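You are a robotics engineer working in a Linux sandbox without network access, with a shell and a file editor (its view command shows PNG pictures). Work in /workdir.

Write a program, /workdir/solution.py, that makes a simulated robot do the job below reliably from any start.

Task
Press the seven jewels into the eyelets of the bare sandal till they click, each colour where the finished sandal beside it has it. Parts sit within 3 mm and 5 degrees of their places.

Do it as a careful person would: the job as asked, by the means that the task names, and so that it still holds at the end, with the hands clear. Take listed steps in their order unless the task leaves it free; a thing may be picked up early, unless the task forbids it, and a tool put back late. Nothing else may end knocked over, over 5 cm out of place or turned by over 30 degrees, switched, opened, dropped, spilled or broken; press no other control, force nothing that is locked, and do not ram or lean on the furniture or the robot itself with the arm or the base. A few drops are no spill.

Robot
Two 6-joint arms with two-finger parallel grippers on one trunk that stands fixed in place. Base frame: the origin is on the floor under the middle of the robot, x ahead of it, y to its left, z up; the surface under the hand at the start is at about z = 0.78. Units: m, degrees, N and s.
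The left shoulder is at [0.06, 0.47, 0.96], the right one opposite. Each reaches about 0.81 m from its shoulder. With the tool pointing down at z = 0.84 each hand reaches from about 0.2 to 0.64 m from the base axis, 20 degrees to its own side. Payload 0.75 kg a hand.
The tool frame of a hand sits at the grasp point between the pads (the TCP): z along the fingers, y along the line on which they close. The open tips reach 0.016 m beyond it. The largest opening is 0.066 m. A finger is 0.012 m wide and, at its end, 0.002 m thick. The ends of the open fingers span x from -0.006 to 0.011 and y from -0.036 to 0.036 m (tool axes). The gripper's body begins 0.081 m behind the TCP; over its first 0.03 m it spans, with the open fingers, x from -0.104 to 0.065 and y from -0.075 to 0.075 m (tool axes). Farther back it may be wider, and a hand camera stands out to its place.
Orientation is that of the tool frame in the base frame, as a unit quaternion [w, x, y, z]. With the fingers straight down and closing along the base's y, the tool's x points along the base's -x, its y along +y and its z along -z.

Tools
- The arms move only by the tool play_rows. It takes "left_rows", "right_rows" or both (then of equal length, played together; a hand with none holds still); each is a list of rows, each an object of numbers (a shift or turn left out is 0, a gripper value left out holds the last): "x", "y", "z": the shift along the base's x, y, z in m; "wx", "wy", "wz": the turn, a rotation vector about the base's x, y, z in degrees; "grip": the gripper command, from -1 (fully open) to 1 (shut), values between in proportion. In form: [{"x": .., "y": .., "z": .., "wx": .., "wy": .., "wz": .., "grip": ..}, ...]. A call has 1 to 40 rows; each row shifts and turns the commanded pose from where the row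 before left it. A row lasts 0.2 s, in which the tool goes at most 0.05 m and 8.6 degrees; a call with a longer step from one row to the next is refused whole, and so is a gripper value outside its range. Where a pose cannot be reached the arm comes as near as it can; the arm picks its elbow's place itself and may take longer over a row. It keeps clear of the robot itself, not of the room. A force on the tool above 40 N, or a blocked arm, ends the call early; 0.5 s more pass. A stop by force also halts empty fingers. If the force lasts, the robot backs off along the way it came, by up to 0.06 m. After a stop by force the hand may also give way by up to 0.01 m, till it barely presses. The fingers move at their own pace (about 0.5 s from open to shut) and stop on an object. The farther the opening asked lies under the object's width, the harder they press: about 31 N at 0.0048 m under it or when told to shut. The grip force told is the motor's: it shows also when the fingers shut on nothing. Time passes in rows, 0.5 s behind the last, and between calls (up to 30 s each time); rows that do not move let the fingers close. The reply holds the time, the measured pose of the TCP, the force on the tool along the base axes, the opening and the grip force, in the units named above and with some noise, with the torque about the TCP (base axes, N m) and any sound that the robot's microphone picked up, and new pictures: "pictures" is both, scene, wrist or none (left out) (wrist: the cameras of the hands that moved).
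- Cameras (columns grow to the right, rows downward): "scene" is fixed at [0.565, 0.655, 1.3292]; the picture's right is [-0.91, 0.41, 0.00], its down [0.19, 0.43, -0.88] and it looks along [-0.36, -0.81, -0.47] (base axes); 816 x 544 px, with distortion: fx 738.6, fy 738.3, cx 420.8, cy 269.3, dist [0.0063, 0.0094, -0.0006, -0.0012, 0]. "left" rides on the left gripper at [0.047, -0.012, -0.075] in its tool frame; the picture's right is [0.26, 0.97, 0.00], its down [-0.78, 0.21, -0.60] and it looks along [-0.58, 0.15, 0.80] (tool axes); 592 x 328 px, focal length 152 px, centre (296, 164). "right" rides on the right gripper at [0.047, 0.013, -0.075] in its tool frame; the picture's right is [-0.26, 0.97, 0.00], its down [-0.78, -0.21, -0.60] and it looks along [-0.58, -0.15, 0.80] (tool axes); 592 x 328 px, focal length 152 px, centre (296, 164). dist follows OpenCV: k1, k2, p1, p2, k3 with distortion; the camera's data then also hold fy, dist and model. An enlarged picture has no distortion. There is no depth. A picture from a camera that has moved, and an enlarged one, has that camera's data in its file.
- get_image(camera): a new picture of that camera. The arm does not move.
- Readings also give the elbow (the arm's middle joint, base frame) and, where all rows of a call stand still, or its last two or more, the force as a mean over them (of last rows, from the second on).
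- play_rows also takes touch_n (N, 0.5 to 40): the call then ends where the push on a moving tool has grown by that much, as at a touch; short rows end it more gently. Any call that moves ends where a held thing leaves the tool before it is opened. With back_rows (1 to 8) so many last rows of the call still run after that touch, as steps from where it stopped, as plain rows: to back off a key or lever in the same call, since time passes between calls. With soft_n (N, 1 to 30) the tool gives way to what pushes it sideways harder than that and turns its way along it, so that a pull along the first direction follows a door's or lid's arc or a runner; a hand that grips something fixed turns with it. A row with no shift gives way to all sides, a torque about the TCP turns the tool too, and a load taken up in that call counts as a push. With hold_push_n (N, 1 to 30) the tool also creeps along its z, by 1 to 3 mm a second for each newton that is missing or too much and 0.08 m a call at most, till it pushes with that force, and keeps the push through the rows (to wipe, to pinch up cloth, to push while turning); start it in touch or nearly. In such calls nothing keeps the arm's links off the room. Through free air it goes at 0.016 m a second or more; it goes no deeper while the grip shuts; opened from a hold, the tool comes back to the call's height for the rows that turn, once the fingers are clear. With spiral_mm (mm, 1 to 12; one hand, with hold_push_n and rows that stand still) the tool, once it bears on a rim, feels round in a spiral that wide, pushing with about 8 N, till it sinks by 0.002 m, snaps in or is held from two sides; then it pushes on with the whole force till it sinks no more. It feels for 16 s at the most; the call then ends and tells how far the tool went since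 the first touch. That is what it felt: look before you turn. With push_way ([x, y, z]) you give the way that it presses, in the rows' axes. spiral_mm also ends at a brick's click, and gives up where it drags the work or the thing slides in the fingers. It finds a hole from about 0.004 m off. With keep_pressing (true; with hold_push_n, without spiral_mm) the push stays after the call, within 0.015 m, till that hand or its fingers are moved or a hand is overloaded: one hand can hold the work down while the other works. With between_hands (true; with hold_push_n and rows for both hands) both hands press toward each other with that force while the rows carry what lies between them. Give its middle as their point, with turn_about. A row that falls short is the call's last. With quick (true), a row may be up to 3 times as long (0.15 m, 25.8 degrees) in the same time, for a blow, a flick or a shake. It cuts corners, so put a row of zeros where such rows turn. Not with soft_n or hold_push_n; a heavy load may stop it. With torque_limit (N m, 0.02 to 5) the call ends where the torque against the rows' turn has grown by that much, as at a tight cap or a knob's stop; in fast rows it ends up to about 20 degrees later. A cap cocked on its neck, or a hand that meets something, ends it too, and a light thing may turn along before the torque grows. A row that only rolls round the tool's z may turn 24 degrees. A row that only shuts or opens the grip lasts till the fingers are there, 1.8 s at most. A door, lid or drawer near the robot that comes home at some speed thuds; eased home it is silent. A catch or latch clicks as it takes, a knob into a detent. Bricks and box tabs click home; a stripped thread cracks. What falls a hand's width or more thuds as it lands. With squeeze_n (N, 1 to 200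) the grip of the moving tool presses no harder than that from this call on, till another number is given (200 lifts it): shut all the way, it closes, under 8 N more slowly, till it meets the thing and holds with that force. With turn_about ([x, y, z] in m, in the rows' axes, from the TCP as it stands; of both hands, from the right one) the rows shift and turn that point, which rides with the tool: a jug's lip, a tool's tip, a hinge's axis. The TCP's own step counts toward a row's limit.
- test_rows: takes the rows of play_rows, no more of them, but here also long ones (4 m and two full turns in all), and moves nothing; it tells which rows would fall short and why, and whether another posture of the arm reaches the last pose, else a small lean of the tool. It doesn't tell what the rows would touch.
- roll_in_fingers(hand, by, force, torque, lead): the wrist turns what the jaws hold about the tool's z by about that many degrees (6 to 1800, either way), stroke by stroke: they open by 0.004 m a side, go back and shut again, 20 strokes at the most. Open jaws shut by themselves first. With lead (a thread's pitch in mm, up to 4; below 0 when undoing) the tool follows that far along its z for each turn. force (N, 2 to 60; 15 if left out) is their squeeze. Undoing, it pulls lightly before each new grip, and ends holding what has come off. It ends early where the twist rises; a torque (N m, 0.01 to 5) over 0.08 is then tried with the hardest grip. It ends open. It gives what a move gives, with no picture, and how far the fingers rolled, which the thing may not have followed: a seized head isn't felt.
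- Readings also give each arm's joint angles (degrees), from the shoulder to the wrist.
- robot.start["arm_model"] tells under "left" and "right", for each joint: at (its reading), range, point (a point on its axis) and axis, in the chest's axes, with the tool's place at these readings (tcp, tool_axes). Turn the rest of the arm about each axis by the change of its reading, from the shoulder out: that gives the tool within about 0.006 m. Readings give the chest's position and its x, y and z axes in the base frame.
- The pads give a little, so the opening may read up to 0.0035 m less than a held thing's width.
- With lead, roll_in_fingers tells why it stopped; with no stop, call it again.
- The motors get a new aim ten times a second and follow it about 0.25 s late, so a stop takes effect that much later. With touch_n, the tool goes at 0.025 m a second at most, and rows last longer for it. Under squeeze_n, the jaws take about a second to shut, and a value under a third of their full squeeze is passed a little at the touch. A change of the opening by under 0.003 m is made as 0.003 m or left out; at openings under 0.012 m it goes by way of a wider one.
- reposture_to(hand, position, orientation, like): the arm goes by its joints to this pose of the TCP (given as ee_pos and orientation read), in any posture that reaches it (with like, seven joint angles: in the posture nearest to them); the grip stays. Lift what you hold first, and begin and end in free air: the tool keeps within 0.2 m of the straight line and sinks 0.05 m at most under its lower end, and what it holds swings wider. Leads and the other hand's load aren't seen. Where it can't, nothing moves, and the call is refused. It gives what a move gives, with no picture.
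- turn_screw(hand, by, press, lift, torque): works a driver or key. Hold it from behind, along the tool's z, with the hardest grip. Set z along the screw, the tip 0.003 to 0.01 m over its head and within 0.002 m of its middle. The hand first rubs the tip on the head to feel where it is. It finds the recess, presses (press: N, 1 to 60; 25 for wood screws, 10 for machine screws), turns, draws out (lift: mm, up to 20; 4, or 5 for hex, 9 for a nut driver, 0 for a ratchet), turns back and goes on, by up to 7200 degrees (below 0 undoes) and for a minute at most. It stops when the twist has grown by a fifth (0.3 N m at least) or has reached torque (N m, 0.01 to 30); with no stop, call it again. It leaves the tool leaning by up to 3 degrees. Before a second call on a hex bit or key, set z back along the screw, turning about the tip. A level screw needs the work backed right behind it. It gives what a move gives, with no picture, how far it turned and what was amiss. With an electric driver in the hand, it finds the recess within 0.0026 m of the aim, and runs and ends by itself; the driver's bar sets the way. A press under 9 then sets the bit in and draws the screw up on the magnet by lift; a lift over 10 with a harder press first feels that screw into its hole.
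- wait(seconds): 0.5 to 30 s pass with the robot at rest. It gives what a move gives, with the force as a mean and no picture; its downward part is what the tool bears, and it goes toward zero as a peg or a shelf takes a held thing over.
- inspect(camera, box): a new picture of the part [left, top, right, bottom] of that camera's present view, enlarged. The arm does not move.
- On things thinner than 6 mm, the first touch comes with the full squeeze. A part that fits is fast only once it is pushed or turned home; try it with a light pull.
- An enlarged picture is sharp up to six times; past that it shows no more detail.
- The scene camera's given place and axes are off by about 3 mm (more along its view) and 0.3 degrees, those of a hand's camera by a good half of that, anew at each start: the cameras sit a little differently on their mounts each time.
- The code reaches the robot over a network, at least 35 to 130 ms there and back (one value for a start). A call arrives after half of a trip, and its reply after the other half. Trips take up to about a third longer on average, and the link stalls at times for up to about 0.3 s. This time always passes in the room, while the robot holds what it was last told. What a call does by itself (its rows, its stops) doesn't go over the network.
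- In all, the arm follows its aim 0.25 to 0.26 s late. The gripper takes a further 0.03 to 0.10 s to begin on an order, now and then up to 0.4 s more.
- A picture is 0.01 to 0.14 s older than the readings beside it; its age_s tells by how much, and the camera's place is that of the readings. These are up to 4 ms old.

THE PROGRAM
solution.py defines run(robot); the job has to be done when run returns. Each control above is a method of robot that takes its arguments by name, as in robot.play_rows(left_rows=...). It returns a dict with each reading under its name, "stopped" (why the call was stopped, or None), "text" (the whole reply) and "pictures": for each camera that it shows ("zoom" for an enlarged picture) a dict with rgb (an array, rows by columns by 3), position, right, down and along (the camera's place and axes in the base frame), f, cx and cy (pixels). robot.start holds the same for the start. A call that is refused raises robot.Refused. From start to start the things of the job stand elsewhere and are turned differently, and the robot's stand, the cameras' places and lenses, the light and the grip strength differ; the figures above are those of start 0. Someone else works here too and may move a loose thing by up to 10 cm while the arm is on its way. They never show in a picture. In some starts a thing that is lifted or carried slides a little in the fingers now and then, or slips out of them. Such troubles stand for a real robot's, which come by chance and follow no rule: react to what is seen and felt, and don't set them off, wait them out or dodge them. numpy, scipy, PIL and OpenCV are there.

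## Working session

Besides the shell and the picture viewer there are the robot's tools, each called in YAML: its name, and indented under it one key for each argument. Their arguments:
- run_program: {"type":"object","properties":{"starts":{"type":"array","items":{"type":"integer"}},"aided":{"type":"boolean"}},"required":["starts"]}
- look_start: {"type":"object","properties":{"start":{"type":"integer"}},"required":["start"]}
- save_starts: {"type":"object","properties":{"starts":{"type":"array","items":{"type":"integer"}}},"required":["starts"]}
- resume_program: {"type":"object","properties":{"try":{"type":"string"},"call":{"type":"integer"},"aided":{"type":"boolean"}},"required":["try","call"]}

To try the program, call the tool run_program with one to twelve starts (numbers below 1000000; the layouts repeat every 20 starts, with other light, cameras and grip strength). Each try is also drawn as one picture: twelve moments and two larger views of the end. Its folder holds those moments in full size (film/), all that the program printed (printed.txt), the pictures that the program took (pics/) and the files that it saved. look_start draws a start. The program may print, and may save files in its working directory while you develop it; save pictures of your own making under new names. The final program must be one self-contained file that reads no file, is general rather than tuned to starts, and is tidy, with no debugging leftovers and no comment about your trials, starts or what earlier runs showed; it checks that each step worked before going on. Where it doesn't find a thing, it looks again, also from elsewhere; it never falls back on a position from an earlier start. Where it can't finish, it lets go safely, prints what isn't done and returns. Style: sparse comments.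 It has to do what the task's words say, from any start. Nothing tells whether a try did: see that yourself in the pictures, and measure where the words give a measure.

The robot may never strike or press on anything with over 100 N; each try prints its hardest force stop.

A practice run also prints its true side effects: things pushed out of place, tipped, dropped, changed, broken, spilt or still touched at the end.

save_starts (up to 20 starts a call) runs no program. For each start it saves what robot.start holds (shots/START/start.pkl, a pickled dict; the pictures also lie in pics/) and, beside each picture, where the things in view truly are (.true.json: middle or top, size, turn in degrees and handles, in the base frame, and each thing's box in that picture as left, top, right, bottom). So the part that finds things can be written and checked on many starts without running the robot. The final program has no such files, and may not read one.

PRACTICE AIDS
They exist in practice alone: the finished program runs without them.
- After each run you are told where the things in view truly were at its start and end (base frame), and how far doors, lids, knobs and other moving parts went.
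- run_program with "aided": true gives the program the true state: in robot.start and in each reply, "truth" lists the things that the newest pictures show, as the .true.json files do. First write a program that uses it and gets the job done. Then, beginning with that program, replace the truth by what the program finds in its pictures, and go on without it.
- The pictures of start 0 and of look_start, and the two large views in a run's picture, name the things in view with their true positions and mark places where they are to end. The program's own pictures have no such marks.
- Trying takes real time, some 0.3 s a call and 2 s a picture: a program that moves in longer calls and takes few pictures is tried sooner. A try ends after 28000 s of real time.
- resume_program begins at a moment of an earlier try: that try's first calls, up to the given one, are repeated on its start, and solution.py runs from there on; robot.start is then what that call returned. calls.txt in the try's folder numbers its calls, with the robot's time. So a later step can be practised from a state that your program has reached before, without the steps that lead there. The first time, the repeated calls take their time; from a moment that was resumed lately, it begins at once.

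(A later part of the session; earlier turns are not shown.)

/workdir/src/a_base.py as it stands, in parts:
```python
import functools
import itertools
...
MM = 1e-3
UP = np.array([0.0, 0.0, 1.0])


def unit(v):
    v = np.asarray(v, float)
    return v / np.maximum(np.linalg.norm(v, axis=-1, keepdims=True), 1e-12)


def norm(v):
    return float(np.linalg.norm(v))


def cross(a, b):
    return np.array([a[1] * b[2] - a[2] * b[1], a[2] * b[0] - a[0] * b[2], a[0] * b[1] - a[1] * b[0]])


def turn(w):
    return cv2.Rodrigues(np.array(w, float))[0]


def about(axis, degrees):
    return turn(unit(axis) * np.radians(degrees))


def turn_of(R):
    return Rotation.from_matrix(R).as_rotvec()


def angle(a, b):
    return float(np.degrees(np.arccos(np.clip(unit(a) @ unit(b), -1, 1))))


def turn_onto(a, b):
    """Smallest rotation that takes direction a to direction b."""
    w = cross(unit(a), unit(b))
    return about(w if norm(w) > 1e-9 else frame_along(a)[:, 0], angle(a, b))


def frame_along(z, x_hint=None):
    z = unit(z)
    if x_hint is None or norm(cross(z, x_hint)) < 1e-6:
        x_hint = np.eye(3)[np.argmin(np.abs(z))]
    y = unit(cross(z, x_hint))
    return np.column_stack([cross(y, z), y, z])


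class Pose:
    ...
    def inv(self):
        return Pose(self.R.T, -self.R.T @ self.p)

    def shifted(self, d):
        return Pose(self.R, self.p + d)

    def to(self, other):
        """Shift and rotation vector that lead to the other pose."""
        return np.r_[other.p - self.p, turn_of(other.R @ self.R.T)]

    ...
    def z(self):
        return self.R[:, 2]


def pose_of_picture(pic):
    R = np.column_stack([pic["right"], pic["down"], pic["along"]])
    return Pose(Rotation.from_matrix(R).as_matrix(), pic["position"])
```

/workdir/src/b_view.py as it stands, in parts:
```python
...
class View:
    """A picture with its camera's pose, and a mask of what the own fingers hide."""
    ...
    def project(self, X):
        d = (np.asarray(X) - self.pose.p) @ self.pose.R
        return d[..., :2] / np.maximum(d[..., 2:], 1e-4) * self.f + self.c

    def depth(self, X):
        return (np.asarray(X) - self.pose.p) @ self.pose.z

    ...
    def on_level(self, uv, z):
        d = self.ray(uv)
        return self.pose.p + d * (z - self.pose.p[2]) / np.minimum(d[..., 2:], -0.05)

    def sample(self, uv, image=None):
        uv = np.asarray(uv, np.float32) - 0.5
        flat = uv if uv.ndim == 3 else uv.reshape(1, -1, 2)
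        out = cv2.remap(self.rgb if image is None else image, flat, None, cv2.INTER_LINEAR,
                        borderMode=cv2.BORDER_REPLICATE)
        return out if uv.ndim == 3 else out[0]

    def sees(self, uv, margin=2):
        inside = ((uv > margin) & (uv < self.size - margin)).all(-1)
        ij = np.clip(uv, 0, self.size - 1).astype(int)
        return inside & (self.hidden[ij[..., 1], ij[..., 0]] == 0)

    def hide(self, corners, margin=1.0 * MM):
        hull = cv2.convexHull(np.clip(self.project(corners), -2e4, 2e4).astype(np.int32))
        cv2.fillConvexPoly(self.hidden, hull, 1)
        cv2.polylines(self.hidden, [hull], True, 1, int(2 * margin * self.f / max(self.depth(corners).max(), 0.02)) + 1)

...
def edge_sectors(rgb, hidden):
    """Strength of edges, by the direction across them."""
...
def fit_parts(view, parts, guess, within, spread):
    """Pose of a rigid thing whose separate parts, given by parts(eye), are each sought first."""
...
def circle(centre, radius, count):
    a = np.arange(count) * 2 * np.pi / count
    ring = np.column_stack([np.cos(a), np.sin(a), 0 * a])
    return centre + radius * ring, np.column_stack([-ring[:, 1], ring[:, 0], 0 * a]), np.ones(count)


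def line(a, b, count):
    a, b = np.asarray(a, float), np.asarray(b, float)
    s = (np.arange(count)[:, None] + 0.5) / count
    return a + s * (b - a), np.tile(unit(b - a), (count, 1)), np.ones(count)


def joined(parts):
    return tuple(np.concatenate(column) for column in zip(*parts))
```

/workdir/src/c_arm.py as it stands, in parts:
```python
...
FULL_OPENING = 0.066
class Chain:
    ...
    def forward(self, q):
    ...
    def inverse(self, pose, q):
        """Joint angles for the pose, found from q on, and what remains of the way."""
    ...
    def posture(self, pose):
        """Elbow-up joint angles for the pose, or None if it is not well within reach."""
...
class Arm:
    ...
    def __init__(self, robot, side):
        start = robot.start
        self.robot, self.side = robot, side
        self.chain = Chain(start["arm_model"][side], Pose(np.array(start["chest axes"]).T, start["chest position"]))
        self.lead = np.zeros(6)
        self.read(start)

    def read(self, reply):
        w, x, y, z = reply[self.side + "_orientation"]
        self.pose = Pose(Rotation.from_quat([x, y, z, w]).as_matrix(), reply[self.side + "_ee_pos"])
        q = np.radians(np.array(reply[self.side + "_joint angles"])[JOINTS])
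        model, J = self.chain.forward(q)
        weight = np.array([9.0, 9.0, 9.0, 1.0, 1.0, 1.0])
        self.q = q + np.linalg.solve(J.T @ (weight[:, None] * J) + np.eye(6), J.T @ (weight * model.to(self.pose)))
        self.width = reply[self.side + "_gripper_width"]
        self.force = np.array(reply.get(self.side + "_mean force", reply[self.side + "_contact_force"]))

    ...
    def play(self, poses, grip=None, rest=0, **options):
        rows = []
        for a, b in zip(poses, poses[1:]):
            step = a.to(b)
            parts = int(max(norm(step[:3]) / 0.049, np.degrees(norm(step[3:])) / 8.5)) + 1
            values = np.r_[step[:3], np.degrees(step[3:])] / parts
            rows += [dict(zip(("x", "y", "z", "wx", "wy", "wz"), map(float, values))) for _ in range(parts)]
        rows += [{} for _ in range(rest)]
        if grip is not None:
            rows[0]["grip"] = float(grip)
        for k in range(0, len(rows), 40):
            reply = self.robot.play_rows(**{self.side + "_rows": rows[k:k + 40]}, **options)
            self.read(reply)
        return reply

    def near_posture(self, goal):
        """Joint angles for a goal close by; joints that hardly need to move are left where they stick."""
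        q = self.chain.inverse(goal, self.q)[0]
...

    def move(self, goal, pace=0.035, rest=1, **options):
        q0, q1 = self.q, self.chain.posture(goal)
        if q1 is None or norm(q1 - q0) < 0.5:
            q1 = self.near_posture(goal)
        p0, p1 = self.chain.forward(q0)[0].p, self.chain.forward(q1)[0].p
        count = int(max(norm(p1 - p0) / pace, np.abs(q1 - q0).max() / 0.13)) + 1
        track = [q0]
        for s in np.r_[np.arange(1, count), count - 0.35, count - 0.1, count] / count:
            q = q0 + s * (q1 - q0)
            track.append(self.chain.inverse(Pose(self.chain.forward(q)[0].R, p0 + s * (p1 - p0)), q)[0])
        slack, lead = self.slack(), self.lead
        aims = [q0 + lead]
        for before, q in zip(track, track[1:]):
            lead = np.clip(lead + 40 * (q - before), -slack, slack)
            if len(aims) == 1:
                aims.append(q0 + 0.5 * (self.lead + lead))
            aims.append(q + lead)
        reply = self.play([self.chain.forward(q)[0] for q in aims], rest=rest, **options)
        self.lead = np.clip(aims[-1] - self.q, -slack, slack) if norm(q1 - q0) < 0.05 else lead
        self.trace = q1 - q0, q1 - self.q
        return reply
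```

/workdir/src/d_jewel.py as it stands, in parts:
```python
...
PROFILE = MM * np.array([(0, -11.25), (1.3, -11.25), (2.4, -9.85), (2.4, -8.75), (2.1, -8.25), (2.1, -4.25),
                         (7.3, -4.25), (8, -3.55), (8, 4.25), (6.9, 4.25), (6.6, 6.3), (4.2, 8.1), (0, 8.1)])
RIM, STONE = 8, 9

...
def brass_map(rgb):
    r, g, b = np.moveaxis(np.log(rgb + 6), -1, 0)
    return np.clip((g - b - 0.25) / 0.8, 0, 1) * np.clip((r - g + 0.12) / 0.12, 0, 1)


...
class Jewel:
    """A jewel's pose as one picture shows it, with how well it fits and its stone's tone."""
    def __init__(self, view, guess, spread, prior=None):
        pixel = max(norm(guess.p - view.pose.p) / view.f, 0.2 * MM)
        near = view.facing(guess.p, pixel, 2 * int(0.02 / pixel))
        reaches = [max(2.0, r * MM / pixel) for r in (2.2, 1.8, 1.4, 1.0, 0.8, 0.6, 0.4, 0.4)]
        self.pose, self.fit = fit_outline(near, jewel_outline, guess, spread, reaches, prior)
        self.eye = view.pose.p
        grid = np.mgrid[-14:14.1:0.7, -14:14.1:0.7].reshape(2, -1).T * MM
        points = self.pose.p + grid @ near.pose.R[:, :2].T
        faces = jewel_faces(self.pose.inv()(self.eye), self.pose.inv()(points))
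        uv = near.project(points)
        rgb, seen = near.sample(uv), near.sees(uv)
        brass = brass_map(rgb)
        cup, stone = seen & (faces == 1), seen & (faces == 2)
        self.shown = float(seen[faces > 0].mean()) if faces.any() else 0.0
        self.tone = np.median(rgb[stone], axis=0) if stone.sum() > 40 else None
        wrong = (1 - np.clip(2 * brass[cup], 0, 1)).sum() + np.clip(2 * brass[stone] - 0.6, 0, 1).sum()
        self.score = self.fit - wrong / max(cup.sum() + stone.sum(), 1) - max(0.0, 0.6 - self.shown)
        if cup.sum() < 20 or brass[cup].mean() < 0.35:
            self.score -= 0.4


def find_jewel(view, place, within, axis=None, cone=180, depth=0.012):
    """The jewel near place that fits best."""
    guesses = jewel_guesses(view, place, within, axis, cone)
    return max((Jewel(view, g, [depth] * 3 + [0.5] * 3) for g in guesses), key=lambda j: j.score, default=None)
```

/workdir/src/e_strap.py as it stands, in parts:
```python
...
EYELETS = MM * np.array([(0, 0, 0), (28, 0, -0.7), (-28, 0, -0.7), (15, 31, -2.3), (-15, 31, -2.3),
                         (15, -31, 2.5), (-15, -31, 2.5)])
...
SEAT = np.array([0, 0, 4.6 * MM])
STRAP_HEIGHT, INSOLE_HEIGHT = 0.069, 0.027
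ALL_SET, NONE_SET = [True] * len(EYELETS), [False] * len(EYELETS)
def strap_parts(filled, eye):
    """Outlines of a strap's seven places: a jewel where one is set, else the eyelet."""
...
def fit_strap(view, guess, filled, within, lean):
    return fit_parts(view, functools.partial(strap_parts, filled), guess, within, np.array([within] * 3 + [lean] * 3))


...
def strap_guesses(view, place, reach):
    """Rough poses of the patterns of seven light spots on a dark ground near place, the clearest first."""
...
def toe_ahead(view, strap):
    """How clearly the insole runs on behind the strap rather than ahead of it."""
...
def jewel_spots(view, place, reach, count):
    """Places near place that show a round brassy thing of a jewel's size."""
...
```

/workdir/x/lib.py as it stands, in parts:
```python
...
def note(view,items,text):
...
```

View /workdir/v/m.png

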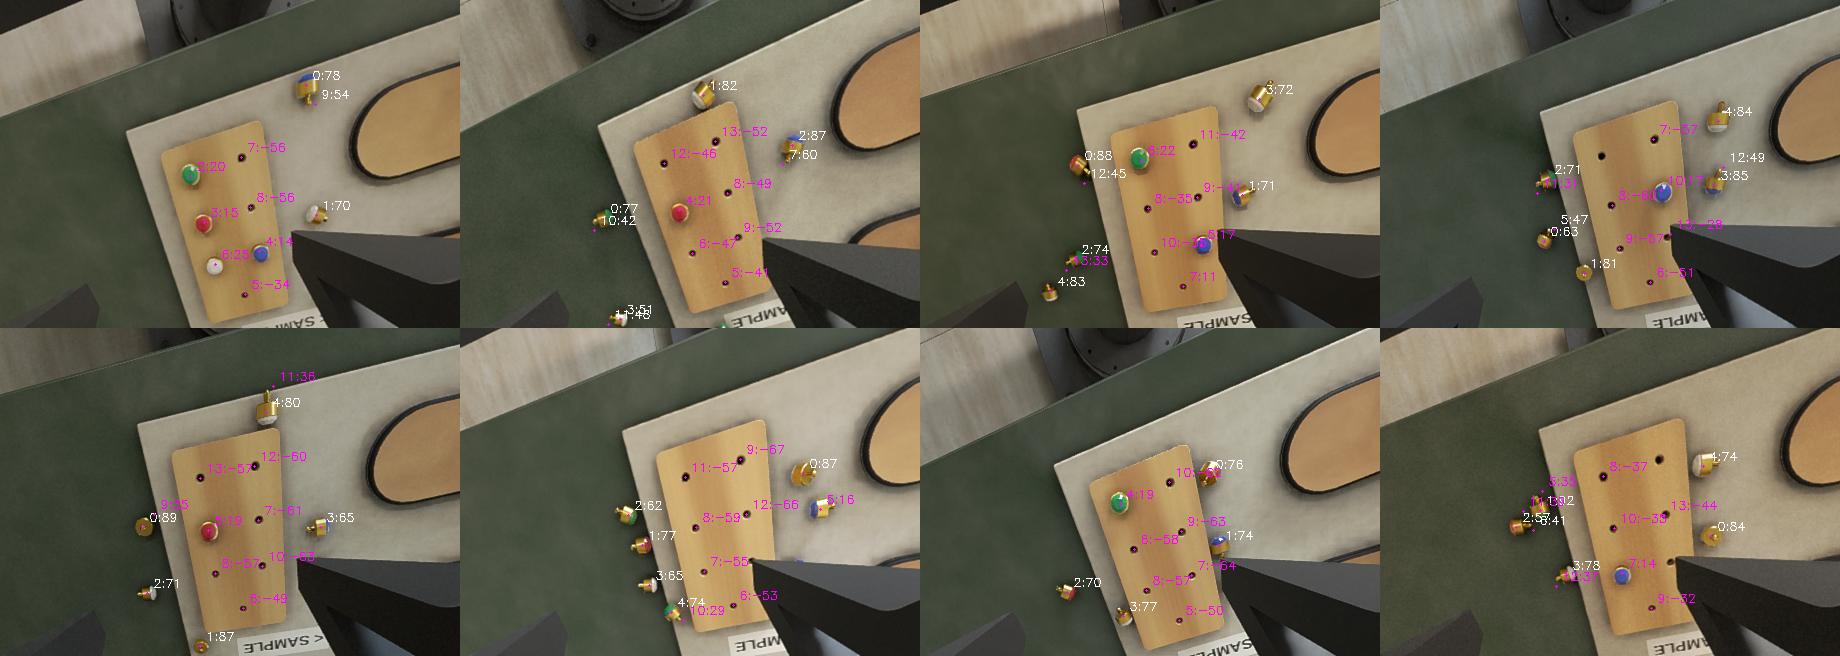

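```bash
cd /workdir && python3 - <<'E'
import re
def sub(f,a,b):
    s=open(f).read(); assert s.count(a)==1,(f,a,s.count(a)); open(f,'w').write(s.replace(a,b))
sub('src/a_base.py','''UP = np.array([0.0, 0.0, 1.0])
''','''AHEAD, LEFT, UP = np.eye(3)
DOWN = np.diag([-1.0, 1.0, -1.0])
TABLE = 0.78


class Failed(Exception):
    """A step did not work."""
''')
sub('src/d_jewel.py','''        wrong = (1 - np.clip(2 * brass[cup], 0, 1)).sum() + np.clip(2 * brass[stone] - 0.6, 0, 1).sum()
        self.score = self.fit - wrong / max(cup.sum() + stone.sum(), 1) - max(0.0, 0.6 - self.shown)
        if cup.sum() < 20 or brass[cup].mean() < 0.35:
            self.score -= 0.4
''','''        pale = (1 - np.clip(2 * brass[cup], 0, 1)).sum()
        wrong = max(0.3 * pale, 1.5 * pale - 0.4 * cup.sum()) + np.clip(2 * brass[stone] - 0.6, 0, 1).sum()
        self.score = self.fit - wrong / max(cup.sum() + stone.sum(), 1) - max(0.0, 0.6 - shown)
        if pale > 0.75 * cup.sum() - 5:
            self.score -= 0.3
''')
sub('src/d_jewel.py','self.shown = float','shown = float')
sub('src/c_arm.py','''        self.lead = np.zeros(6)
''','''        self.lead, self.heard = np.zeros(6), ""
''')
sub('src/c_arm.py','''        self.force = np''','''        self.heard += str(reply.get("heard", ""))
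        self.force = np''')
sub('src/c_arm.py','''            self.read(reply)
        return reply
''','''            self.read(reply)
            if reply["stopped"]:
                break
        return reply["stopped"]
''')
s=open('src/c_arm.py').read()
a=s.index('    def move(')
s=s[:a]+'''    def move(self, goal, pace=0.035, rest=1):
        way = self.pose.to(goal)
        q0, q1 = self.q, self.chain.posture(goal)
        if q1 is None or (norm(way[:3]) < 0.1 and norm(way[3:]) < 0.5):
            q1 = self.near_posture(goal)
        p0, p1 = self.chain.forward(q0)[0].p, self.chain.forward(q1)[0].p
        count = int(max(norm(p1 - p0) / pace, np.abs(q1 - q0).max() / 0.13)) + 1
        track = [q0]
        for s in np.r_[np.arange(1, count), count - 0.35, count - 0.1, count] / count:
            q = q0 + s * (q1 - q0)
            track.append(self.chain.inverse(Pose(self.chain.forward(q)[0].R, p0 + s * (p1 - p0)), q)[0])
        slack, lead = self.slack(), self.lead
        aims = [q0 + lead]
        for before, q in zip(track, track[1:]):
            lead = np.clip(lead + 40 * (q - before), -slack, slack)
            if len(aims) == 1:
                aims.append(q0 + 0.5 * (self.lead + lead))
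            aims.append(q + lead)
        stopped = self.play([self.chain.forward(q)[0] for q in aims], rest=rest)
        self.lead = np.clip(aims[-1] - self.q, -slack, slack) if norm(q1 - q0) < 0.05 else lead
        if stopped:
            self.lead = np.zeros(6)
            raise Failed(f"the {self.side} arm was stopped ({stopped})")

    def shift(self, step, pace=0.035):
        self.move(self.pose.shifted(step), pace)

    def travel(self, goal, clear=TABLE + 0.115):
        """Goes to the goal at a height that clears the sandals."""
        for pose in (self.pose, goal):
            if pose.p[2] < clear - 0.005:
                self.move(pose.shifted(UP * (clear - pose.p[2])))
        self.move(goal)

    def strain(self, pose):
        """How awkward the pose is: a stretched arm is inexact, and the wrist must keep room to turn."""
        q = self.chain.posture(pose)
        if q is None:
            return np.inf
        q = np.degrees(q)
        return 2 * max(0, 58 - q[2]) + 2 * max(0, abs(q[5]) - 160) + max(0, 25 - q[4]) + max(0, abs(q[3]) - 100)

    def push(self, force, way, seconds):
        self.play([], rest=round(seconds / 0.2), hold_push_n=force, push_way=[float(c) for c in way])
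'''
open('src/c_arm.py','w').write(s)
E
cat > src/f_hand.py <<'E'


# ---------------------------------------------------------------- hands

TIP = 15.5 * MM
PAD = 3.5 * MM
BODY = MM * np.array([(x, s * y, z) for s in (-1, 1) for x, y, z in
                      ((-104, 30, -81), (-104, 30, -120), (65, 35, -72), (-30, 75, -81), (30, 75, -81))])
PIN, CUP = "pin", "cup"
GRIP_WIDTH = {PIN: (1.8 * MM, 5.8 * MM), CUP: (12 * MM, 17 * MM)}
GOOD_FIT = 0.52


def finger_corners(opening, sign, back):
    """Corners of a finger's cross-section that far behind its tip, in the tool's frame."""
    inner, outer = sign * opening / 2, sign * (opening / 2 + 1.5 * MM + 0.415 * back)
    near, far = 9.6 * MM + 0.206 * back, -0.6 * MM - 0.116 * back
    return np.array([(far, inner, TIP - back), (near, inner, TIP - back), (near, outer, TIP - back), (far, outer, TIP - back)])


def finger_parts(opening, eye):
    parts = []
    for sign in (-1, 1):
        tip, root = finger_corners(opening, sign, 0), finger_corners(opening, sign, 0.022)
        parts.append(joined([line(tip[2], root[2], 25), line(tip[0], tip[1], 14), line(tip[0], root[0], 20)]))
    return parts


class Grasp:
    """Where a jewel is to sit in the tool's frame. At pitch 0 the fingers come along its axis from the stone's side."""

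    def __init__(self, part, pitch, opening):
        self.part, self.pitch, self.opening = part, pitch, opening
        R = about(LEFT, 180 - pitch)
        if part == PIN:
            middle = np.array([4.5 * MM, 0, TIP - 6 * MM])
            corners = np.vstack([finger_corners(0, 1, back) for back in (0, 0.013)])
            place = middle + R[:, 2] * (((corners - middle) @ R[:, 2]).max() + 2.6 * MM + HALF_CUP)
        else:
            place = np.array([PAD, 0, TIP - 1.5 * MM - 3 * MM * abs(R[0, 2])])
        self.local = Pose(R, place)

    def tips(self):
        half = self.opening / 2 + 1.5 * MM
        return np.array([(x, y, TIP) for x in (-4 * MM, 9.6 * MM) for y in (-half, half)])

    def tool(self, jewel, R, back=0.0):
        """The tool's pose nearest to the orientation R, that far short of the grasp."""
        R = turn_onto(R @ self.local.z, jewel.z) @ R
        return Pose(R, jewel.p - R @ (self.local.p + back * np.array([0.15, 0, 1])))

    def misfit(self, local):
        miss = local.p - self.local.p
        along = miss @ self.local.z
        return max(abs(along) / 1.3e-3, norm(miss - along * self.local.z) / 2.2e-3, angle(local.z, self.local.z) / 8)


class Hand(Arm):
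    """An arm with its fingers and its camera."""

    def __init__(self, robot, side):
        super().__init__(robot, side)
        picture = robot.start["pictures"][side]
        self.given = self.pose.inv() * pose_of_picture(picture)
        self.mount, self.calibrated = self.given, False
        self.wide = View(picture["rgb"], picture["f"], (picture["cx"], picture["cy"]), self.given)
        self.rest = Pose(DOWN, (0.33, np.copysign(0.33, self.chain.shoulder[1]), TABLE + 0.2))
        self.held = None

    def look(self, place, radius):
        """A picture that shows a ball of this radius round place as large as it can."""
        wide, local = self.wide, self.pose.inv()(place)
        R = frame_along(local - wide.pose.p)
        uv = wide.project(local + circle(0, radius, 12)[0] @ R.T)
        half = np.clip((np.ptp(uv, axis=0) / wide.size).max(), 1 / 6, 0.99) * wide.size / 2
        middle = np.clip((uv.min(0) + uv.max(0)) / 2, half, wide.size - half)
        reply = self.robot.inspect(camera=self.side, box=[int(round(b)) for b in np.r_[middle - half, middle + half]])
        self.heard += str(reply.get("heard", ""))
        picture = reply["pictures"]["zoom"]
        tool = pose_of_picture(picture) * self.given.inv()
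        view = View(picture["rgb"], picture["f"], (picture["cx"], picture["cy"]), tool * self.mount)
        view.tool = tool
        for sign in (-1, 1):
            view.hide(tool(np.vstack([finger_corners(self.width + MM, sign, back) for back in (0, 0.065)])))
        return view

    def calibrate(self):
        """Finds where the camera sits relative to the open fingertips."""
        self.open_to(FULL_OPENING)
        for step in ((0, 0, 0), (0.06, 0, 0), (-0.03, 0, 0.05), (-0.08, 0, 0)):
            self.move(self.rest.shifted(step))
            view = self.look(self.pose([PAD, 0, TIP - 0.006]), 0.026)
            view.hidden[:] = 0
            spread = np.array([0.004] * 3 + [1e-4] * 3)
            fingers, fit = fit_parts(view, functools.partial(finger_parts, FULL_OPENING), view.tool, 0.005, spread)
            if fit > 0.55:
                self.mount = fingers.inv() * view.pose
                return

    def open_to(self, opening):
        self.held = None
        self.play([], grip=1 - 2 * opening / FULL_OPENING, rest=2, squeeze_n=200)

    def holds(self, part):
        return self.held is not None and GRIP_WIDTH[part][0] < self.width < GRIP_WIDTH[part][1]

    def over(self, place, distance):
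        """The most upright pose from which the camera sees place ahead of the fingers."""
        local = np.array([self.given.p[0] - 0.13 * (distance - self.given.p[2]), 0, distance])
        across = cross(place - self.chain.shoulder, UP)
        poses = [Pose(R, place - R @ local) for R in (about(across, tilt) @ DOWN for tilt in range(0, 60, 8))]
        costs = [0.4 * self.strain(pose) + angle(pose.z, -UP) for pose in poses]
        if min(costs) == np.inf:
            raise Failed(f"the {self.side} hand does not reach there")
        return poses[int(np.argmin(costs))]

    def see(self, place, within, axis=None, cone=35):
        """The jewel near place; looks a second time, more widely, before it gives up."""
        for within, axis in ((within, axis), (max(1.5 * within, 0.015), None)):
            view = self.look(place, within + 0.014)
            jewel = find_jewel(view, place, within, axis, cone)
            if jewel and jewel.score > GOOD_FIT:
                jewel.local = view.tool.inv() * jewel.pose
                return jewel
        raise Failed("the jewel is not where it was")

    def see_held(self):
        guess = self.pose * self.held
        jewel = self.see(guess.p, 0.006, guess.z)
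        self.held = jewel.local
        return jewel

    def take(self, jewel, grasp, R):
        """Closes in on the jewel, picture by picture, and grips it."""
        planned = jewel.z
        self.open_to(grasp.opening)
        for back, within in ((0.04, 0.018), (0.016, 0.008)):
            self.move(grasp.tool(jewel, R, back))
            jewel = self.see(jewel.p, within, jewel.z).pose
            if angle(jewel.z, planned) > 25:
                raise Failed("the jewel lies otherwise than it seemed")
        for leeway in (1.0, 1.0, 1.15, 1.3, 1.5):
            self.move(grasp.tool(jewel, R), pace=0.012)
            found = self.see(jewel.p, 0.005, jewel.z)
            jewel = found.pose
            if grasp.misfit(found.local) < leeway:
                break
            if self.force[2] > 11:
                raise Failed("something is in the fingers' way")
        else:
            raise Failed("the fingers do not get round the jewel")
        self.held = found.local
        for squeeze in (6, 200):
            self.play([], grip=1, rest=4, squeeze_n=squeeze)
            if not self.holds(grasp.part):
                self.open_to(grasp.opening)
                raise Failed("the fingers did not close on the jewel")
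E
cat > src/g_plan.py <<'E'


# ---------------------------------------------------------------- planning

def lowest(jewel):
    """Height of what the jewel lies on, or of the rim of the hole that it stands in."""
    if angle(jewel.z, UP) < 25:
        return jewel.p[2] - HALF_CUP
    return jewel.p[2] + (PROFILE @ [-norm(jewel.z[:2]), jewel.z[2]]).min()


def awkwardness(tool, jewel, straps):
    """Cost of a tool's pose at a jewel by its lean and by how near its body comes to things."""
    tilt, skew = angle(tool.z, -UP), abs(90 - angle(tool.R[:, 1], UP))
    body = tool(BODY)
    room = body[:, 2].min() - max(jewel.p[2], TABLE + 0.012)
    for strap in straps:
        near = np.linalg.norm((body - strap.p)[:, :2], axis=1) < 0.1
        room = min([room, *(body[near, 2] - strap.p[2] - 0.02)])
    if tilt > 46 or skew > 32 or room < 0.012:
        return np.inf
    return 0.8 * tilt + skew + max(0.0, 0.035 - room) / MM


def cheapest(hand, options):
    """Of options (cost, tool pose, ...), the best once the arm's strain is counted in."""
    best = (np.inf,)
    for cost, tool, *more in sorted(options, key=lambda option: option[0]):
        if cost >= best[0]:
            break
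        cost += hand.strain(tool)
        if cost < best[0]:
            best = (cost, tool, *more)
    return best


def plan_grasp(hand, jewel, parts, neighbours, straps, tried):
    """Cost, tool pose and grasp. The pin lets the other hand take the cup; the cup only serves to lay the jewel anew."""
    options = []
    frame = frame_along(jewel.z, UP)
    pitches = {PIN: range(86, 181, 7), CUP: range(-136, 137, 8)}
    for part, spin in itertools.product(parts, range(0, 360, 10)):
        for pitch in pitches[part]:
            R = frame @ about(UP, spin) @ about(LEFT, pitch - 180)
            if R[2, 2] > -0.68:
                continue
            grasp = Grasp(part, pitch, 15 * MM if part == PIN else 24 * MM)
            lift = max(0.0, lowest(jewel) + 0.8 * MM - grasp.tool(jewel, R)(grasp.tips())[:, 2].min())
            grasp.local = grasp.local.shifted(-lift * R[2])
            tool = grasp.tool(jewel, R)
            cost = awkwardness(tool, jewel, straps) + 4 * lift / MM + (np.inf if lift > 3.5 * MM else 0)
            if part == PIN:
                cost += 0.6 * abs(pitch - 100) + 1.5 * max(0, 100 - pitch)
            else:
                cost += 70 + 3 * max(0, abs(abs(pitch) - 90) - 42) + 5 * (pitch < 0)
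            tips = tool(grasp.tips())
            cost += sum(8 * max(0.0, 15 - np.linalg.norm((tips - p)[:, :2], axis=1).min() / MM) for p in neighbours)
            cost += sum(25 * (part == used) * (1 + (angle(R[:, 0], x) < 40)) for used, x in tried)
            options.append((cost, tool, grasp))
    return cheapest(hand, options)


def plan_laying(hand, spot, straps):
    """Cost and tool pose for laying the held jewel on its side, as flat as the hand's body allows."""
    held = Pose(frame_along(hand.held.z, LEFT) @ about(UP, 90), hand.held.p)
    outward = unit((spot - hand.chain.shoulder) * [1, 1, 0])
    options = []
    for yaw, tilt, spin in itertools.product(range(0, 360, 20), range(30, 121, 5), (0, 180)):
        jewel = Pose(about(UP, yaw) @ about(LEFT, tilt) @ about(UP, spin), spot)
        tool = jewel * held.inv()
        if tool.z[2] < -0.68:
            options.append((awkwardness(tool, jewel, straps) + 3 * abs(tilt - 90) - 25 * tool.z @ outward, tool))
    return cheapest(hand, options)


def free_spot(views, hands, straps):
    """A place for a jewel with nothing round it, well on the table and within the hands' reach."""
    pixel, size = 2.5 * MM, (72, 240)
    corner = np.array([straps[0].p[0] - 0.04, -0.45])
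    x, y = corner[:, None, None] + pixel * (np.mgrid[:size[1], :size[0]][::-1] + 0.5)
    costs = []
    for view in views:
        rgb, hidden = view.plan(TABLE + 0.006, corner, pixel / 2, (2 * size[0], 2 * size[1]))
        edges = np.where(hidden, 1, np.max(edge_sectors(rgb, hidden), axis=0)).astype(np.float32)
        edges = cv2.resize(edges ** 2, size, interpolation=cv2.INTER_AREA)
        costs.append(cv2.GaussianBlur(edges, (0, 0), 0.022 / pixel))
    cost = np.min(costs, axis=0) + 1.5 * np.maximum(0, straps[0].p[0] + 0.04 - x)
    for hand in hands:
        far = np.hypot(x - hand.chain.shoulder[0], y - hand.chain.shoulder[1])
        cost += 0.3 * np.maximum(0, far - 0.48) + 3 * np.maximum(0, far - 0.62)
    for strap in straps:
        cost += np.hypot(x - strap.p[0], y - strap.p[1]) < 0.15
    best = np.unravel_index(cost.argmin(), cost.shape)
    return np.array([x[best], y[best], TABLE + 0.008])


def chroma(tone):
    light = np.log(np.asarray(tone) + 15)
    return light - light.mean()
E
sed -i 's/^RIM, STONE = 8, 9/RIM, STONE = 8, 9\nHALF_CUP, TOP, PIN_LENGTH = 4.25 * MM, 8.1 * MM, 7 * MM/' src/d_jewel.py
cat > src/h_job.py <<'E'


# ---------------------------------------------------------------- the job

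class Job:
    """The right hand lifts a jewel by its pin; the left takes it over by the cup and presses it in."""

    def __init__(self, robot):
        self.robot = robot
        self.left, self.right = Hand(robot, "left"), Hand(robot, "right")
        self.strap = self.sample = self.tones = None
        self.filled, self.clicked = list(NONE_SET), list(NONE_SET)
        self.views, self.misses = [], []
        self.jewels_near = None

    @property
    def straps(self):
        return [self.strap, self.sample]

    # ------------------------------------------------------------ sandals

    def strap_view(self, strap, radius):
        view = self.left.look(strap.p, radius)
        if self.left.held is not None:
            cup = np.vstack([circle((0, 0, z), 8 * MM, 12)[0] for z in (-HALF_CUP, TOP)])
            view.plain = copy.copy(view)
            view.hidden = view.hidden.copy()
            view.hide((view.tool * self.left.held)(cup))
        return view

    def seek_strap(self, filled, near):
        """Looks from one place after another for a strap that has just these places filled."""
        hand = self.left
        height = 0.24 if hand.held is None else 0.13
        steps = [(0, 0), (0.09, 0), (0, -0.12), (0, 0.12), (-0.07, 0), (0.09, -0.12), (0.09, 0.12), (0, 0.24), (0, -0.24)]
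        for step in steps:
            place = np.r_[near[:2] + step, TABLE + STRAP_HEIGHT]
            with contextlib.suppress(Failed):
                hand.travel(hand.over(place, height))
                wide = hand.look(place, 0.13)
                for guess in strap_guesses(wide, place, 0.2):
                    strap = self.confirm_strap(wide, guess, filled)
                    if strap:
                        return strap
        raise Failed("a sandal is not to be found")

    def confirm_strap(self, wide, guess, filled):
        toe = toe_ahead(wide, guess)
        if abs(toe) < 0.2:
            return None
        guess = guess * Pose(about(UP, 180 * (toe < 0)))
        view = self.strap_view(guess, 0.06)
        strap, fit = fit_strap(view, guess, filled, 0.012, 0.07)
        if not view.sees(view.project(strap(EYELETS))).all() or angle(strap.z, UP) > 14:
            return None
        return strap if fit > 0.52 and shows_rings(view, strap, filled) else None

    def study_sandals(self):
        self.strap = self.seek_strap(NONE_SET, np.array([0.4, 0.17]))
        self.sample = self.seek_strap(ALL_SET, self.strap.p + 0.08 * AHEAD)
        self.tones = stone_tones(self.left.look(self.sample.p, 0.05), self.sample)
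        self.jewels_near = (self.strap.p + self.sample.p) / 2 - 0.3 * self.strap.R[:, 1]
        self.left.travel(self.left.rest)

    def track_strap(self, within):
        """Measures the strap anew, and with it the jewel in the hand."""
        hand = self.left
        view = self.strap_view(self.strap, 0.04 + within / 2)
        strap, fit = fit_strap(view, self.strap, self.filled, within, 0.05 if within > 0.01 else 0.025)
        if fit < 0.5 or angle(strap.z, UP) > 14:
            return False
        self.strap = strap
        if hand.held is not None:
            jewel = Jewel(view.plain, view.tool * hand.held, [0.002] * 3 + [0.1] * 3)
            if jewel.score > 0.65:
                hand.held = view.tool.inv() * jewel.pose
            else:
                hand.see_held()
        return True

    # ------------------------------------------------------------ loose jewels

    def seek_jewels(self):
        """Yields a hand and the loose jewels that it sees, for one place to look from after another."""
        places = [np.array([x, y, TABLE + 0.015]) for x in (0.34, 0.48, 0.6) for y in np.arange(-0.5, 0.55, 0.17)]
        places.sort(key=lambda place: norm(place - self.jewels_near))
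        self.views = []
        for place in [np.r_[self.jewels_near[:2] + step, TABLE + 0.015] for step in ((-0.02, 0), (0.06, -0.03))] + places:
            hand, other = (self.right, self.left) if place[1] < 0.06 else (self.left, self.right)
            try:
                self.withdraw(other)
                hand.open_to(FULL_OPENING)
                hand.travel(hand.over(place, 0.25))
            except Failed:
                continue
            view = hand.look(place, 0.11)
            self.views.append(view)
            jewels = []
            for spot in jewel_spots(view, place, 0.22, 12):
                if all(norm(spot[:2] - jewel.pose.p[:2]) > 0.017 for jewel in jewels):
                    jewel = find_jewel(view, spot, 0.007)
                    if jewel and jewel.score > 0.42 and not self.on_a_strap(view, jewel.pose):
                        jewels.append(jewel)
            yield hand, [jewel.pose for jewel in jewels]

    def on_a_strap(self, view, jewel):
        above = view.on_level(view.project(jewel.p), TABLE + STRAP_HEIGHT)
        return angle(jewel.z, UP) < 35 and any(norm((above - strap.p)[:2]) < 0.065 for strap in self.straps)

    def plan(self, hand, jewel, neighbours):
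        tried = [(part, x) for place, part, x in self.misses if norm((place - jewel.p)[:2]) < 0.02]
        parts = (PIN, CUP) if hand is self.right else (CUP,)
        return plan_grasp(hand, jewel, parts, [jewel.p + d for d in neighbours], self.straps, tried)

    def fetch(self):
        """Takes up the loose jewel that is easiest to take."""
        for _, jewels in self.seek_jewels():
            choices = []
            for jewel in jewels:
                neighbours = [other.p - jewel.p for other in jewels if 0 < norm(other.p - jewel.p) < 0.06]
                failures = sum(norm((place - jewel.p)[:2]) < 0.025 for place, _, _ in self.misses)
                for hand in (self.right, self.left):
                    cost = self.plan(hand, jewel, neighbours)[0] + 40 * failures + 30 * (hand is self.left)
                    if cost < np.inf and failures < 6:
                        choices.append((cost, hand, jewel, neighbours))
                        if cost < 100:
                            break
            if choices:
                return self.pick(*min(choices, key=lambda choice: choice[0])[1:])
        raise Failed("no more jewels are to be found")

    def pick(self, hand, jewel, neighbours):
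        self.withdraw(self.left if hand is self.right else self.right)
        self.misses.append([jewel.p, None, None])
        hand.open_to(FULL_OPENING)
        hand.travel(hand.over(jewel.p, 0.11))
        jewel = hand.see(jewel.p, 0.028).pose
        if jewel.p[2] > TABLE + 0.055 and angle(jewel.z, UP) < 25:
            raise Failed("that jewel is already set")
        cost, *plan = self.plan(hand, jewel, neighbours)
        if cost == np.inf:
            raise Failed("the jewel is out of reach")
        tool, grasp = plan
        self.misses[-1][1:] = grasp.part, tool.R[:, 0]
        hand.move(grasp.tool(jewel, tool.R, 0.09))
        hand.take(jewel, grasp, tool.R)
        hand.shift(0.012 * UP, pace=0.006)
        hand.shift(0.015 * UP)
        if not hand.holds(grasp.part):
            raise Failed("the jewel slipped out")
        self.misses.pop()

    def lay(self, hand):
        """Lays the held jewel on its side where the right hand can take it by the pin."""
        with contextlib.suppress(Failed):
            hand.see_held()
        spot = free_spot(self.views, {hand, self.right}, self.straps)
        cost, *plan = plan_laying(hand, spot, self.straps)
        if cost == np.inf:
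            raise Failed("there is no way to lay the jewel down")
        self.withdraw(self.left if hand is self.right else self.right)
        hand.travel(plan[0].shifted(0.035 * UP))
        hand.push(3, -UP, 3.6)
        hand.open_to(0.024)
        hand.play([], rest=3)
        hand.shift(0.02 * UP - 0.02 * hand.pose.z, pace=0.012)

    def hand_over(self):
        giver, taker = self.right, self.left
        held = giver.see_held().local
        pitch = angle(held.z, -UP)
        lean = pitch / 2
        drop = 0.075 * np.sin(np.radians(lean)) - 0.094 * np.cos(np.radians(lean))
        place = np.array([np.clip(self.strap.p[0] + 0.05, 0.36, 0.48), np.clip(self.strap.p[1] - 0.16, -0.04, 0.03),
                          TABLE + 0.12 + max(drop, 0.0)])
        R = about(AHEAD, lean) @ about(UP, -90) @ DOWN
        R = turn_onto(R @ held.z, about(AHEAD, -lean) @ UP) @ R
        self.withdraw(taker)
        giver.travel(Pose(R, place - R @ held.p))
        giver.see_held()
        jewel, R = giver.pose * giver.held, about(AHEAD, -lean) @ DOWN
        grasp = Grasp(CUP, 0, 28 * MM)
        taker.open_to(FULL_OPENING)
        taker.move(grasp.tool(jewel, R, 0.085))
        jewel = taker.see(jewel.p, 0.035, jewel.z).pose
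        taker.take(jewel, grasp, R)
        giver.open_to(0.016)
        giver.shift(-0.05 * giver.pose.z, pace=0.02)
        self.withdraw(giver)

    # ------------------------------------------------------------ setting

    def eyelet_for(self, tone):
        gaps = np.array([norm(chroma(tone) - chroma(other)) for other in self.tones])
        alike = [k for k in range(len(EYELETS)) if gaps[k] < gaps.min() + 0.3 and not self.filled[k]]
        return min(alike, key=lambda k: gaps[k], default=None)

    def above(self, k, local, height):
        """Tool pose that holds the local pose that high over its seat, the fingers closing along the sandal."""
        R = self.strap.R @ DOWN
        R = R if R[0, 0] < 0 else R @ about(UP, 180)
        R = turn_onto(R @ local.z, self.strap.z) @ R
        return Pose(R, self.strap(EYELETS[k] + SEAT + height * UP) - R @ local.p)

    def offset(self, k):
        return self.strap.inv()((self.left.pose * self.left.held).p) - EYELETS[k] - SEAT

    def come_over(self, k, local):
        hand = self.left
        hand.travel(self.above(k, local, 0.06))
        if not self.track_strap(0.025):
            self.strap = self.seek_strap(self.filled, self.strap.p)
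            hand.travel(self.above(k, local, 0.06))
            if not self.track_strap(0.025):
                raise Failed("the sandal is not where it was")

    def close_in(self, k, local, height, within):
        self.left.move(self.above(k, local, height), pace=0.015)
        if not self.track_strap(within):
            raise Failed("the sandal is not where it was")

    def set_jewel(self):
        hand = self.left
        jewel = hand.see_held()
        k = self.eyelet_for(jewel.tone) if jewel.tone is not None else None
        if k is None or angle(hand.held.z, -UP) > 20:
            return self.lay(hand)
        self.withdraw(self.right)
        self.come_over(k, hand.held)
        self.close_in(k, hand.held, PIN_LENGTH + 0.018, 0.008)
        for leeway in (0.7, 0.8, 1.0, 1.3):
            self.close_in(k, hand.held, PIN_LENGTH + 0.004, 0.005)
            if norm(self.offset(k)[:2]) < leeway * MM:
                break
        self.close_in(k, hand.held, 0.0, 0.008)
        if self.offset(k)[2] > 4.5 * MM or norm(self.offset(k)[:2]) > 2.5 * MM:
            raise Failed("the pin missed the eyelet")
        self.clicked[k] = self.press((13, 16))
        hand.open_to(0.025)
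        self.filled[k] = True
        hand.shift(0.03 * self.strap.z, pace=0.015)
        if not self.clicked[k]:
            self.clicked[k] = self.press_with_tips(k)

    def press(self, forces):
        hand = self.left
        hand.heard = ""
        for force in forces:
            hand.push(force, -self.strap.z, 2.6)
            if "snap" in hand.heard:
                return True
        return False

    def press_with_tips(self, k):
        hand = self.left
        local = Pose(DOWN, (PAD, 0, TIP + TOP))
        hand.play([], grip=1, rest=3)
        self.come_over(k, local)
        self.close_in(k, local, 0.015, 0.008)
        self.close_in(k, local, 0.004, 0.005)
        hand.move(self.above(k, local, 0.001))
        clicked = self.press((13, 18))
        hand.shift(0.03 * self.strap.z, pace=0.015)
        return clicked

    # ------------------------------------------------------------ course of the work

    def withdraw(self, hand):
        if norm(hand.pose.p - hand.rest.p) > 0.03:
            hand.travel(hand.rest)

    def back_off(self):
        """After a step that did not work: the hands go back the way they came, keeping what they hold."""
        for hand in (self.left, self.right):
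            with contextlib.suppress(Failed, self.robot.Refused):
                if not (hand.holds(PIN) or hand.holds(CUP)):
                    hand.held = None
                if hand.held is None or hand.pose.p[2] < TABLE + 0.1:
                    hand.shift(-0.04 * hand.pose.z, pace=0.015)

    def step(self):
        if self.tones is None:
            self.study_sandals()
        elif self.left.holds(CUP):
            self.set_jewel()
        elif self.right.holds(PIN):
            self.hand_over()
        elif self.right.holds(CUP):
            self.lay(self.right)
        else:
            self.left.held = self.right.held = None
            self.fetch()

    def work(self):
        for hand in (self.left, self.right):
            hand.calibrate()
        setbacks = 0
        for _ in range(120):
            if all(self.filled) or setbacks > 12:
                break
            try:
                self.step()
            except (Failed, self.robot.Refused) as trouble:
                print("trying again:", trouble)
                setbacks += 1
                self.back_off()
        for hand in (self.left, self.right):
            self.withdraw(hand)
E
cat >> src/e_strap.py <<'E'


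def shows_rings(view, strap, filled):
    """Whether there is a bare eyelet at just the places that are not filled."""
    for spot, full in zip(EYELETS, filled):
        middle, ring = (view.sample(view.project(strap(circle(spot, r, 16)[0]))) for r in (1.5 * MM, 4.4 * MM))
        if (brass_map(ring).mean() > 0.3 and middle.mean() < 0.9 * ring.mean()) == full:
            return False
    return True


def stone_tones(view, strap):
    top = np.vstack([circle(SEAT + 7 * MM * UP, r * MM, 12)[0] for r in (1.5, 3, 4.5)])
    return [np.median(view.sample(view.project(strap(spot + top))), axis=0) for spot in EYELETS]
E
sed -i 's/^import functools/import contextlib\nimport copy\nimport functools/' src/a_base.py
cat > src/z_run.py <<'E'


def run(robot):
    Job(robot).work()
E
cat > x/dbg.py <<'E'
import time,traceback,pickle
_LOGF=[]
ROB=[None]
def P(*a):
    r=ROB[0]; _LOGF.append('%4d %6.1f '%(r.n,r.t)+' '.join(str(x) for x in a))
def wrap(obj,name,after=None,before=None):
    f=getattr(obj,name) if not isinstance(obj,dict) else obj[name]
    def g(*a,**k):
        if before: before(*a,**k)
        try: r=f(*a,**k)
        except Failed as e:
            if name in('step',): P('FAILED',e)
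            raise
        if after: after(r,*a,**k)
        return r
    if isinstance(obj,dict): obj[name]=g
    else: setattr(obj,name,g)
def mm(v): return np.round(np.asarray(v)*1e3,1)
G=globals(); SURVEY=[False]; KEEP=[]
def keep(kind,view,**k):
    KEEP.append(dict(kind=kind,n=_N[0],jpg=cv2.imencode('.jpg',np.asarray(view.raw,np.uint8),[1,96])[1],f=view.f,c=view.c,R=view.pose.R,p=view.pose.p,hidden=cv2.imencode('.png',view.hidden)[1],**k))
def _fj(J,view,place,within,axis=None,cone=180):
    if view.depth(place)>0.23:
        if J: P('    spot',mm(place),round(J.score,2),'tilt %.0f'%angle(J.pose.z,UP))
        return
    if J is None: P('  n%d no jewel'%_N[0]); note(view,[],'none'); return
    loc=view.tool.inv()*J.pose
    P('  n%d jewel s%.2f fit%.2f'%(_N[0],J.score,J.fit),'at',mm(J.pose.p),'tilt %.0f'%angle(J.pose.z,UP),'local',mm(loc.p),loc.z,'tone',None if J.tone is None else np.round(J.tone))
    keep('jewel',view,place=place,within=within,axis=axis,cone=cone,JR=J.pose.R,Jp=J.pose.p,score=J.score)
    note(view,[(jewel_outline,J.pose)],'s%.2f'%J.score)
wrap(G,'find_jewel',_fj)
def _fs(r,view,guess,filled,within,lean):
    P('  n%d strap s%.2f'%(_N[0],r[1]),mm(r[0].p),np.degrees(turn_of(r[0].R)),''.join('x' if f else 'o' for f in filled))
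    keep('strap',view,gR=guess.R,gp=guess.p,filled=list(filled),within=within,lean=lean,SR=r[0].R,Sp=r[0].p,score=r[1])
    note(view,[(lambda e:joined(strap_parts(filled,e)),r[0])],'strap %.2f'%r[1])
wrap(G,'fit_strap',_fs)
wrap(G,'fit_parts',lambda r,view,parts,guess,*a:P('  calib',round(r[1],2),mm((guess.inv()*r[0]).p)) if parts.func is finger_parts else None)
def _js(r,view,place,*a): P('  n%d survey'%_N[0],mm(place)); keep('survey',view,place=place); note(view,[(lambda e:circle(0,.012,20),Pose(np.eye(3),p)) for p in r],'survey')
wrap(G,'jewel_spots',_js)
def _sg(r,view,place,*a): P('  n%d guesses'%_N[0],mm(place),[(mm(g.p),round(toe_ahead(view,g),2)) for g in r]); keep('wide',view,place=place); note(view,[(lambda e:joined(strap_parts(NONE_SET,e)),g) for g in r],'wide')
wrap(G,'strap_guesses',_sg)
wrap(G,'shows_rings',lambda r,*a:P('  rings',r))
wrap(G,'stone_tones',lambda r,*a:P('  tones',np.round(r).astype(int).tolist()))
wrap(G,'free_spot',lambda r,*a:P('  spot',mm(r)))
wrap(G,'plan_laying',lambda r,h,*a:P('  laying cost %.0f'%r[0],*(['tooltilt %.0f jeweltilt %.0f'%(angle(r[1].z,-UP),angle((r[1]*h.held).z,UP))] if len(r)>1 else [])))
for n in('step','study_sandals','fetch','pick','lay','hand_over','set_jewel','press_with_tips','seek_strap','back_off','review'):
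    if hasattr(Job,n): wrap(Job,n,before=(lambda n:lambda *a:P(n.upper(),*[x.side for x in a if isinstance(x,Hand)]) if n!='step' else None)(n))
wrap(Job,'eyelet_for',lambda r,s,t:P('  eyelet',r,np.array([norm(chroma(t)-chroma(o)) for o in s.tones])))
wrap(Job,'close_in',lambda r,s,k,l,h,w:P('  offset h%.0f'%(h*1e3),mm(s.strap.inv()((s.left.pose*(s.left.held or l)).p)-EYELETS[k]-SEAT),'F',s.left.force,'held',s.left.held and mm(s.left.held.p)))
wrap(Hand,'take',before=lambda h,j,g,R:P(' take',h.side,g.part,g.pitch,'tilt %.0f'%angle(R[:,2],-UP),'want',mm(g.local.p),'q',np.round(np.degrees(h.chain.posture(g.tool(j,R)))) if h.chain.posture(g.tool(j,R)) is not None else None))
wrap(Grasp,'misfit',lambda r,*a:P('  misfit %.2f'%r))
wrap(Arm,'play',lambda r,h,poses,grip=None,rest=0,**o:P('  ',h.side,'grip',grip,o,'w %.1f'%(h.width*1e3),'F',h.force,mm(h.pose.p)) if grip==1 or 'hold_push_n' in o else None)
wrap(Arm,'move',lambda r,h,goal,*a,**k:P('  !! far off',h.side,mm(h.pose.to(goal)[:3]),'F',h.force) if norm(h.pose.to(goal)[:3])>0.012 else None)
class Spy:
    def __init__(s,robot): s._r=robot; s.n=0; s.t=0
    def __getattr__(s,name):
        f=getattr(s._r,name)
        if name in('start','Refused'): return f
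        def g(**k):
            r=f(**k); s.n+=1; s.t=r.get('time',s.t)
            odd={a:b for a,b in r.items() if a=='heard' or 'reach' in a or (a=='stopped' and b)}
            if odd: P('  !!',name,odd)
            return r
        return g
def run(robot):
    robot=ROB[0]=Spy(robot); t=time.process_time(); job=Job(robot)
    try: job.work()
    except Exception: P(traceback.format_exc()); print(traceback.format_exc()[-600:])
    finally:
        open('log.txt','w').write('\n'.join(_LOGF)); pickle.dump(KEEP,open('keep.pkl','wb'))
        print('clicked',sum(job.clicked),'filled',sum(job.filled),'cpu %.0f'%(time.process_time()-t))
E
cat > p1.py <<'E'
exec(open('dev.py').read())
import time,json,collections
class Rb: pass
for s in range(20):
    r=Rb(); r.start=pickle.load(open(f'shots/{s}/start.pkl','rb')); L,R=Hand(r,'left'),Hand(r,'right')
    T={}
    for f in glob.glob(f'shots/{s}/pics/*.true.json'):
        for t in json.load(open(f)): T[(t['name'],tuple(t['centre']))]=t
    T=list(T.values()); B=np.array([t for t in T if t['name']=='sandal board'][0]['centre'])
    straps=[Pose(np.eye(3),B+[-.062,.122,.058]),Pose(np.eye(3),B+[.062,.122,.058])]
    J=[t for t in T if 'jewel' in t['name']]; out=[]; t0=time.time()
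    for t in J:
        j=Pose(about(UP,t['yaw'])@about(LEFT,t['tilt']),t['centre'])
        b=plan_grasp(R,j,(PIN,CUP),[np.array(o['centre']) for o in J if o is not t],straps,[])
        out.append('%d:'%t['tilt']+('none' if len(b)==1 else '%s%d t%.0f c%.0f'%(b[2].part[0],b[2].pitch,angle(b[1].z,-UP),b[0])))
        if len(b)>1 and b[2].part==CUP:
            R.held=b[2].local; l=plan_laying(R,B+[-.02,-.32,0],straps); out[-1]+='>%.0f'%angle((l[1]*R.held).z,UP)
    print(s,' | '.join(out),'%.1fs'%(time.time()-t0), R.strain(R.rest),L.strain(L.rest))
E
python3 p1.py
```

```text
Traceback (most recent call last):
  File "/workdir/p1.py", line 8, in <module>
    for t in json.load(open(f)): T[(t['name'],tuple(t['centre']))]=t
                                    ~^^^^^^^^
TypeError: string indices must be integers, not 'str'
```

```bash
cd /workdir && python3 -c "
import json; d=json.load(open('shots/0/pics/000_scene.true.json')); print(d.keys())" && sed -i "s/for t in json.load(open(f)): T/for t in [v for v in json.load(open(f)).values() if isinstance(v,list)][0]: T/" p1.py && python3 p1.py
```

```text
dict_keys(['time_s', 'things'])
0 90:p100 t10 c9 | 90:p100 t10 c9 | 90:p100 t10 c9 | 90:p100 t10 c9 | 90:p107 t20 c56 | 50:c48 t2 c72>90 | 0:c-40 t40 c150>70 1.0s 0 0
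1 0:c-40 t40 c150>75 | 90:p86 t4 c33 | 0:c-40 t40 c150>75 | 0:c-40 t40 c150>75 | 90:p86 t4 c40 | 90:p100 t10 c9 | 0:c-40 t40 c150>75 1.1s 0 0
2 0:c-40 t40 c150>70 | 90:p100 t10 c11 | 90:p100 t10 c9 | 90:p100 t10 c9 | 90:p93 t30 c85 | 90:p100 t22 c49 | 90:p114 t26 c76 1.1s 0 0Traceback (most recent call last):
  File "/workdir/p1.py", line 9, in <module>
    T=list(T.values()); B=np.array([t for t in T if t['name']=='sandal board'][0]['centre'])
                                   ~~~~~~~~~~~~~~~~~~~~~~~~~~~~~~~~~~~~~~~~~~~^^^
IndexError: list index out of range
```

```bash
cd /workdir && sed -i "s/B=np.array(\[t for t in T if t\['name'\]=='sandal board'\]\[0\]\['centre'\])/B=np.array([t for t in T if t['name']=='bare sandal'][0]['centre'])+[.062,-.07,-.03]/" p1.py && python3 p1.py
```

```text
0 90:p100 t10 c9 | 90:p100 t10 c9 | 90:p100 t10 c9 | 90:p100 t10 c9 | 90:p107 t20 c56 | 50:c48 t2 c72>90 | 0:c-40 t40 c150>70 1.0s 0 0
1 0:c-40 t40 c150>75 | 90:p86 t4 c33 | 0:c-40 t40 c150>75 | 0:c-40 t40 c150>75 | 90:p86 t4 c40 | 90:p100 t10 c9 | 0:c-40 t40 c150>75 1.1s 0 0
2 0:c-40 t40 c150>70 | 90:p100 t10 c11 | 90:p100 t10 c9 | 90:p100 t10 c9 | 90:p93 t30 c85 | 90:p100 t22 c49 | 90:p114 t26 c76 1.1s 0 0Traceback (most recent call last):
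  File "/workdir/p1.py", line 9, in <module>
    T=list(T.values()); B=np.array([t for t in T if t['name']=='bare sandal'][0]['centre'])+[.062,-.07,-.03]
                                   ~~~~~~~~~~~~~~~~~~~~~~~~~~~~~~~~~~~~~~~~~~^^^
IndexError: list index out of range
```

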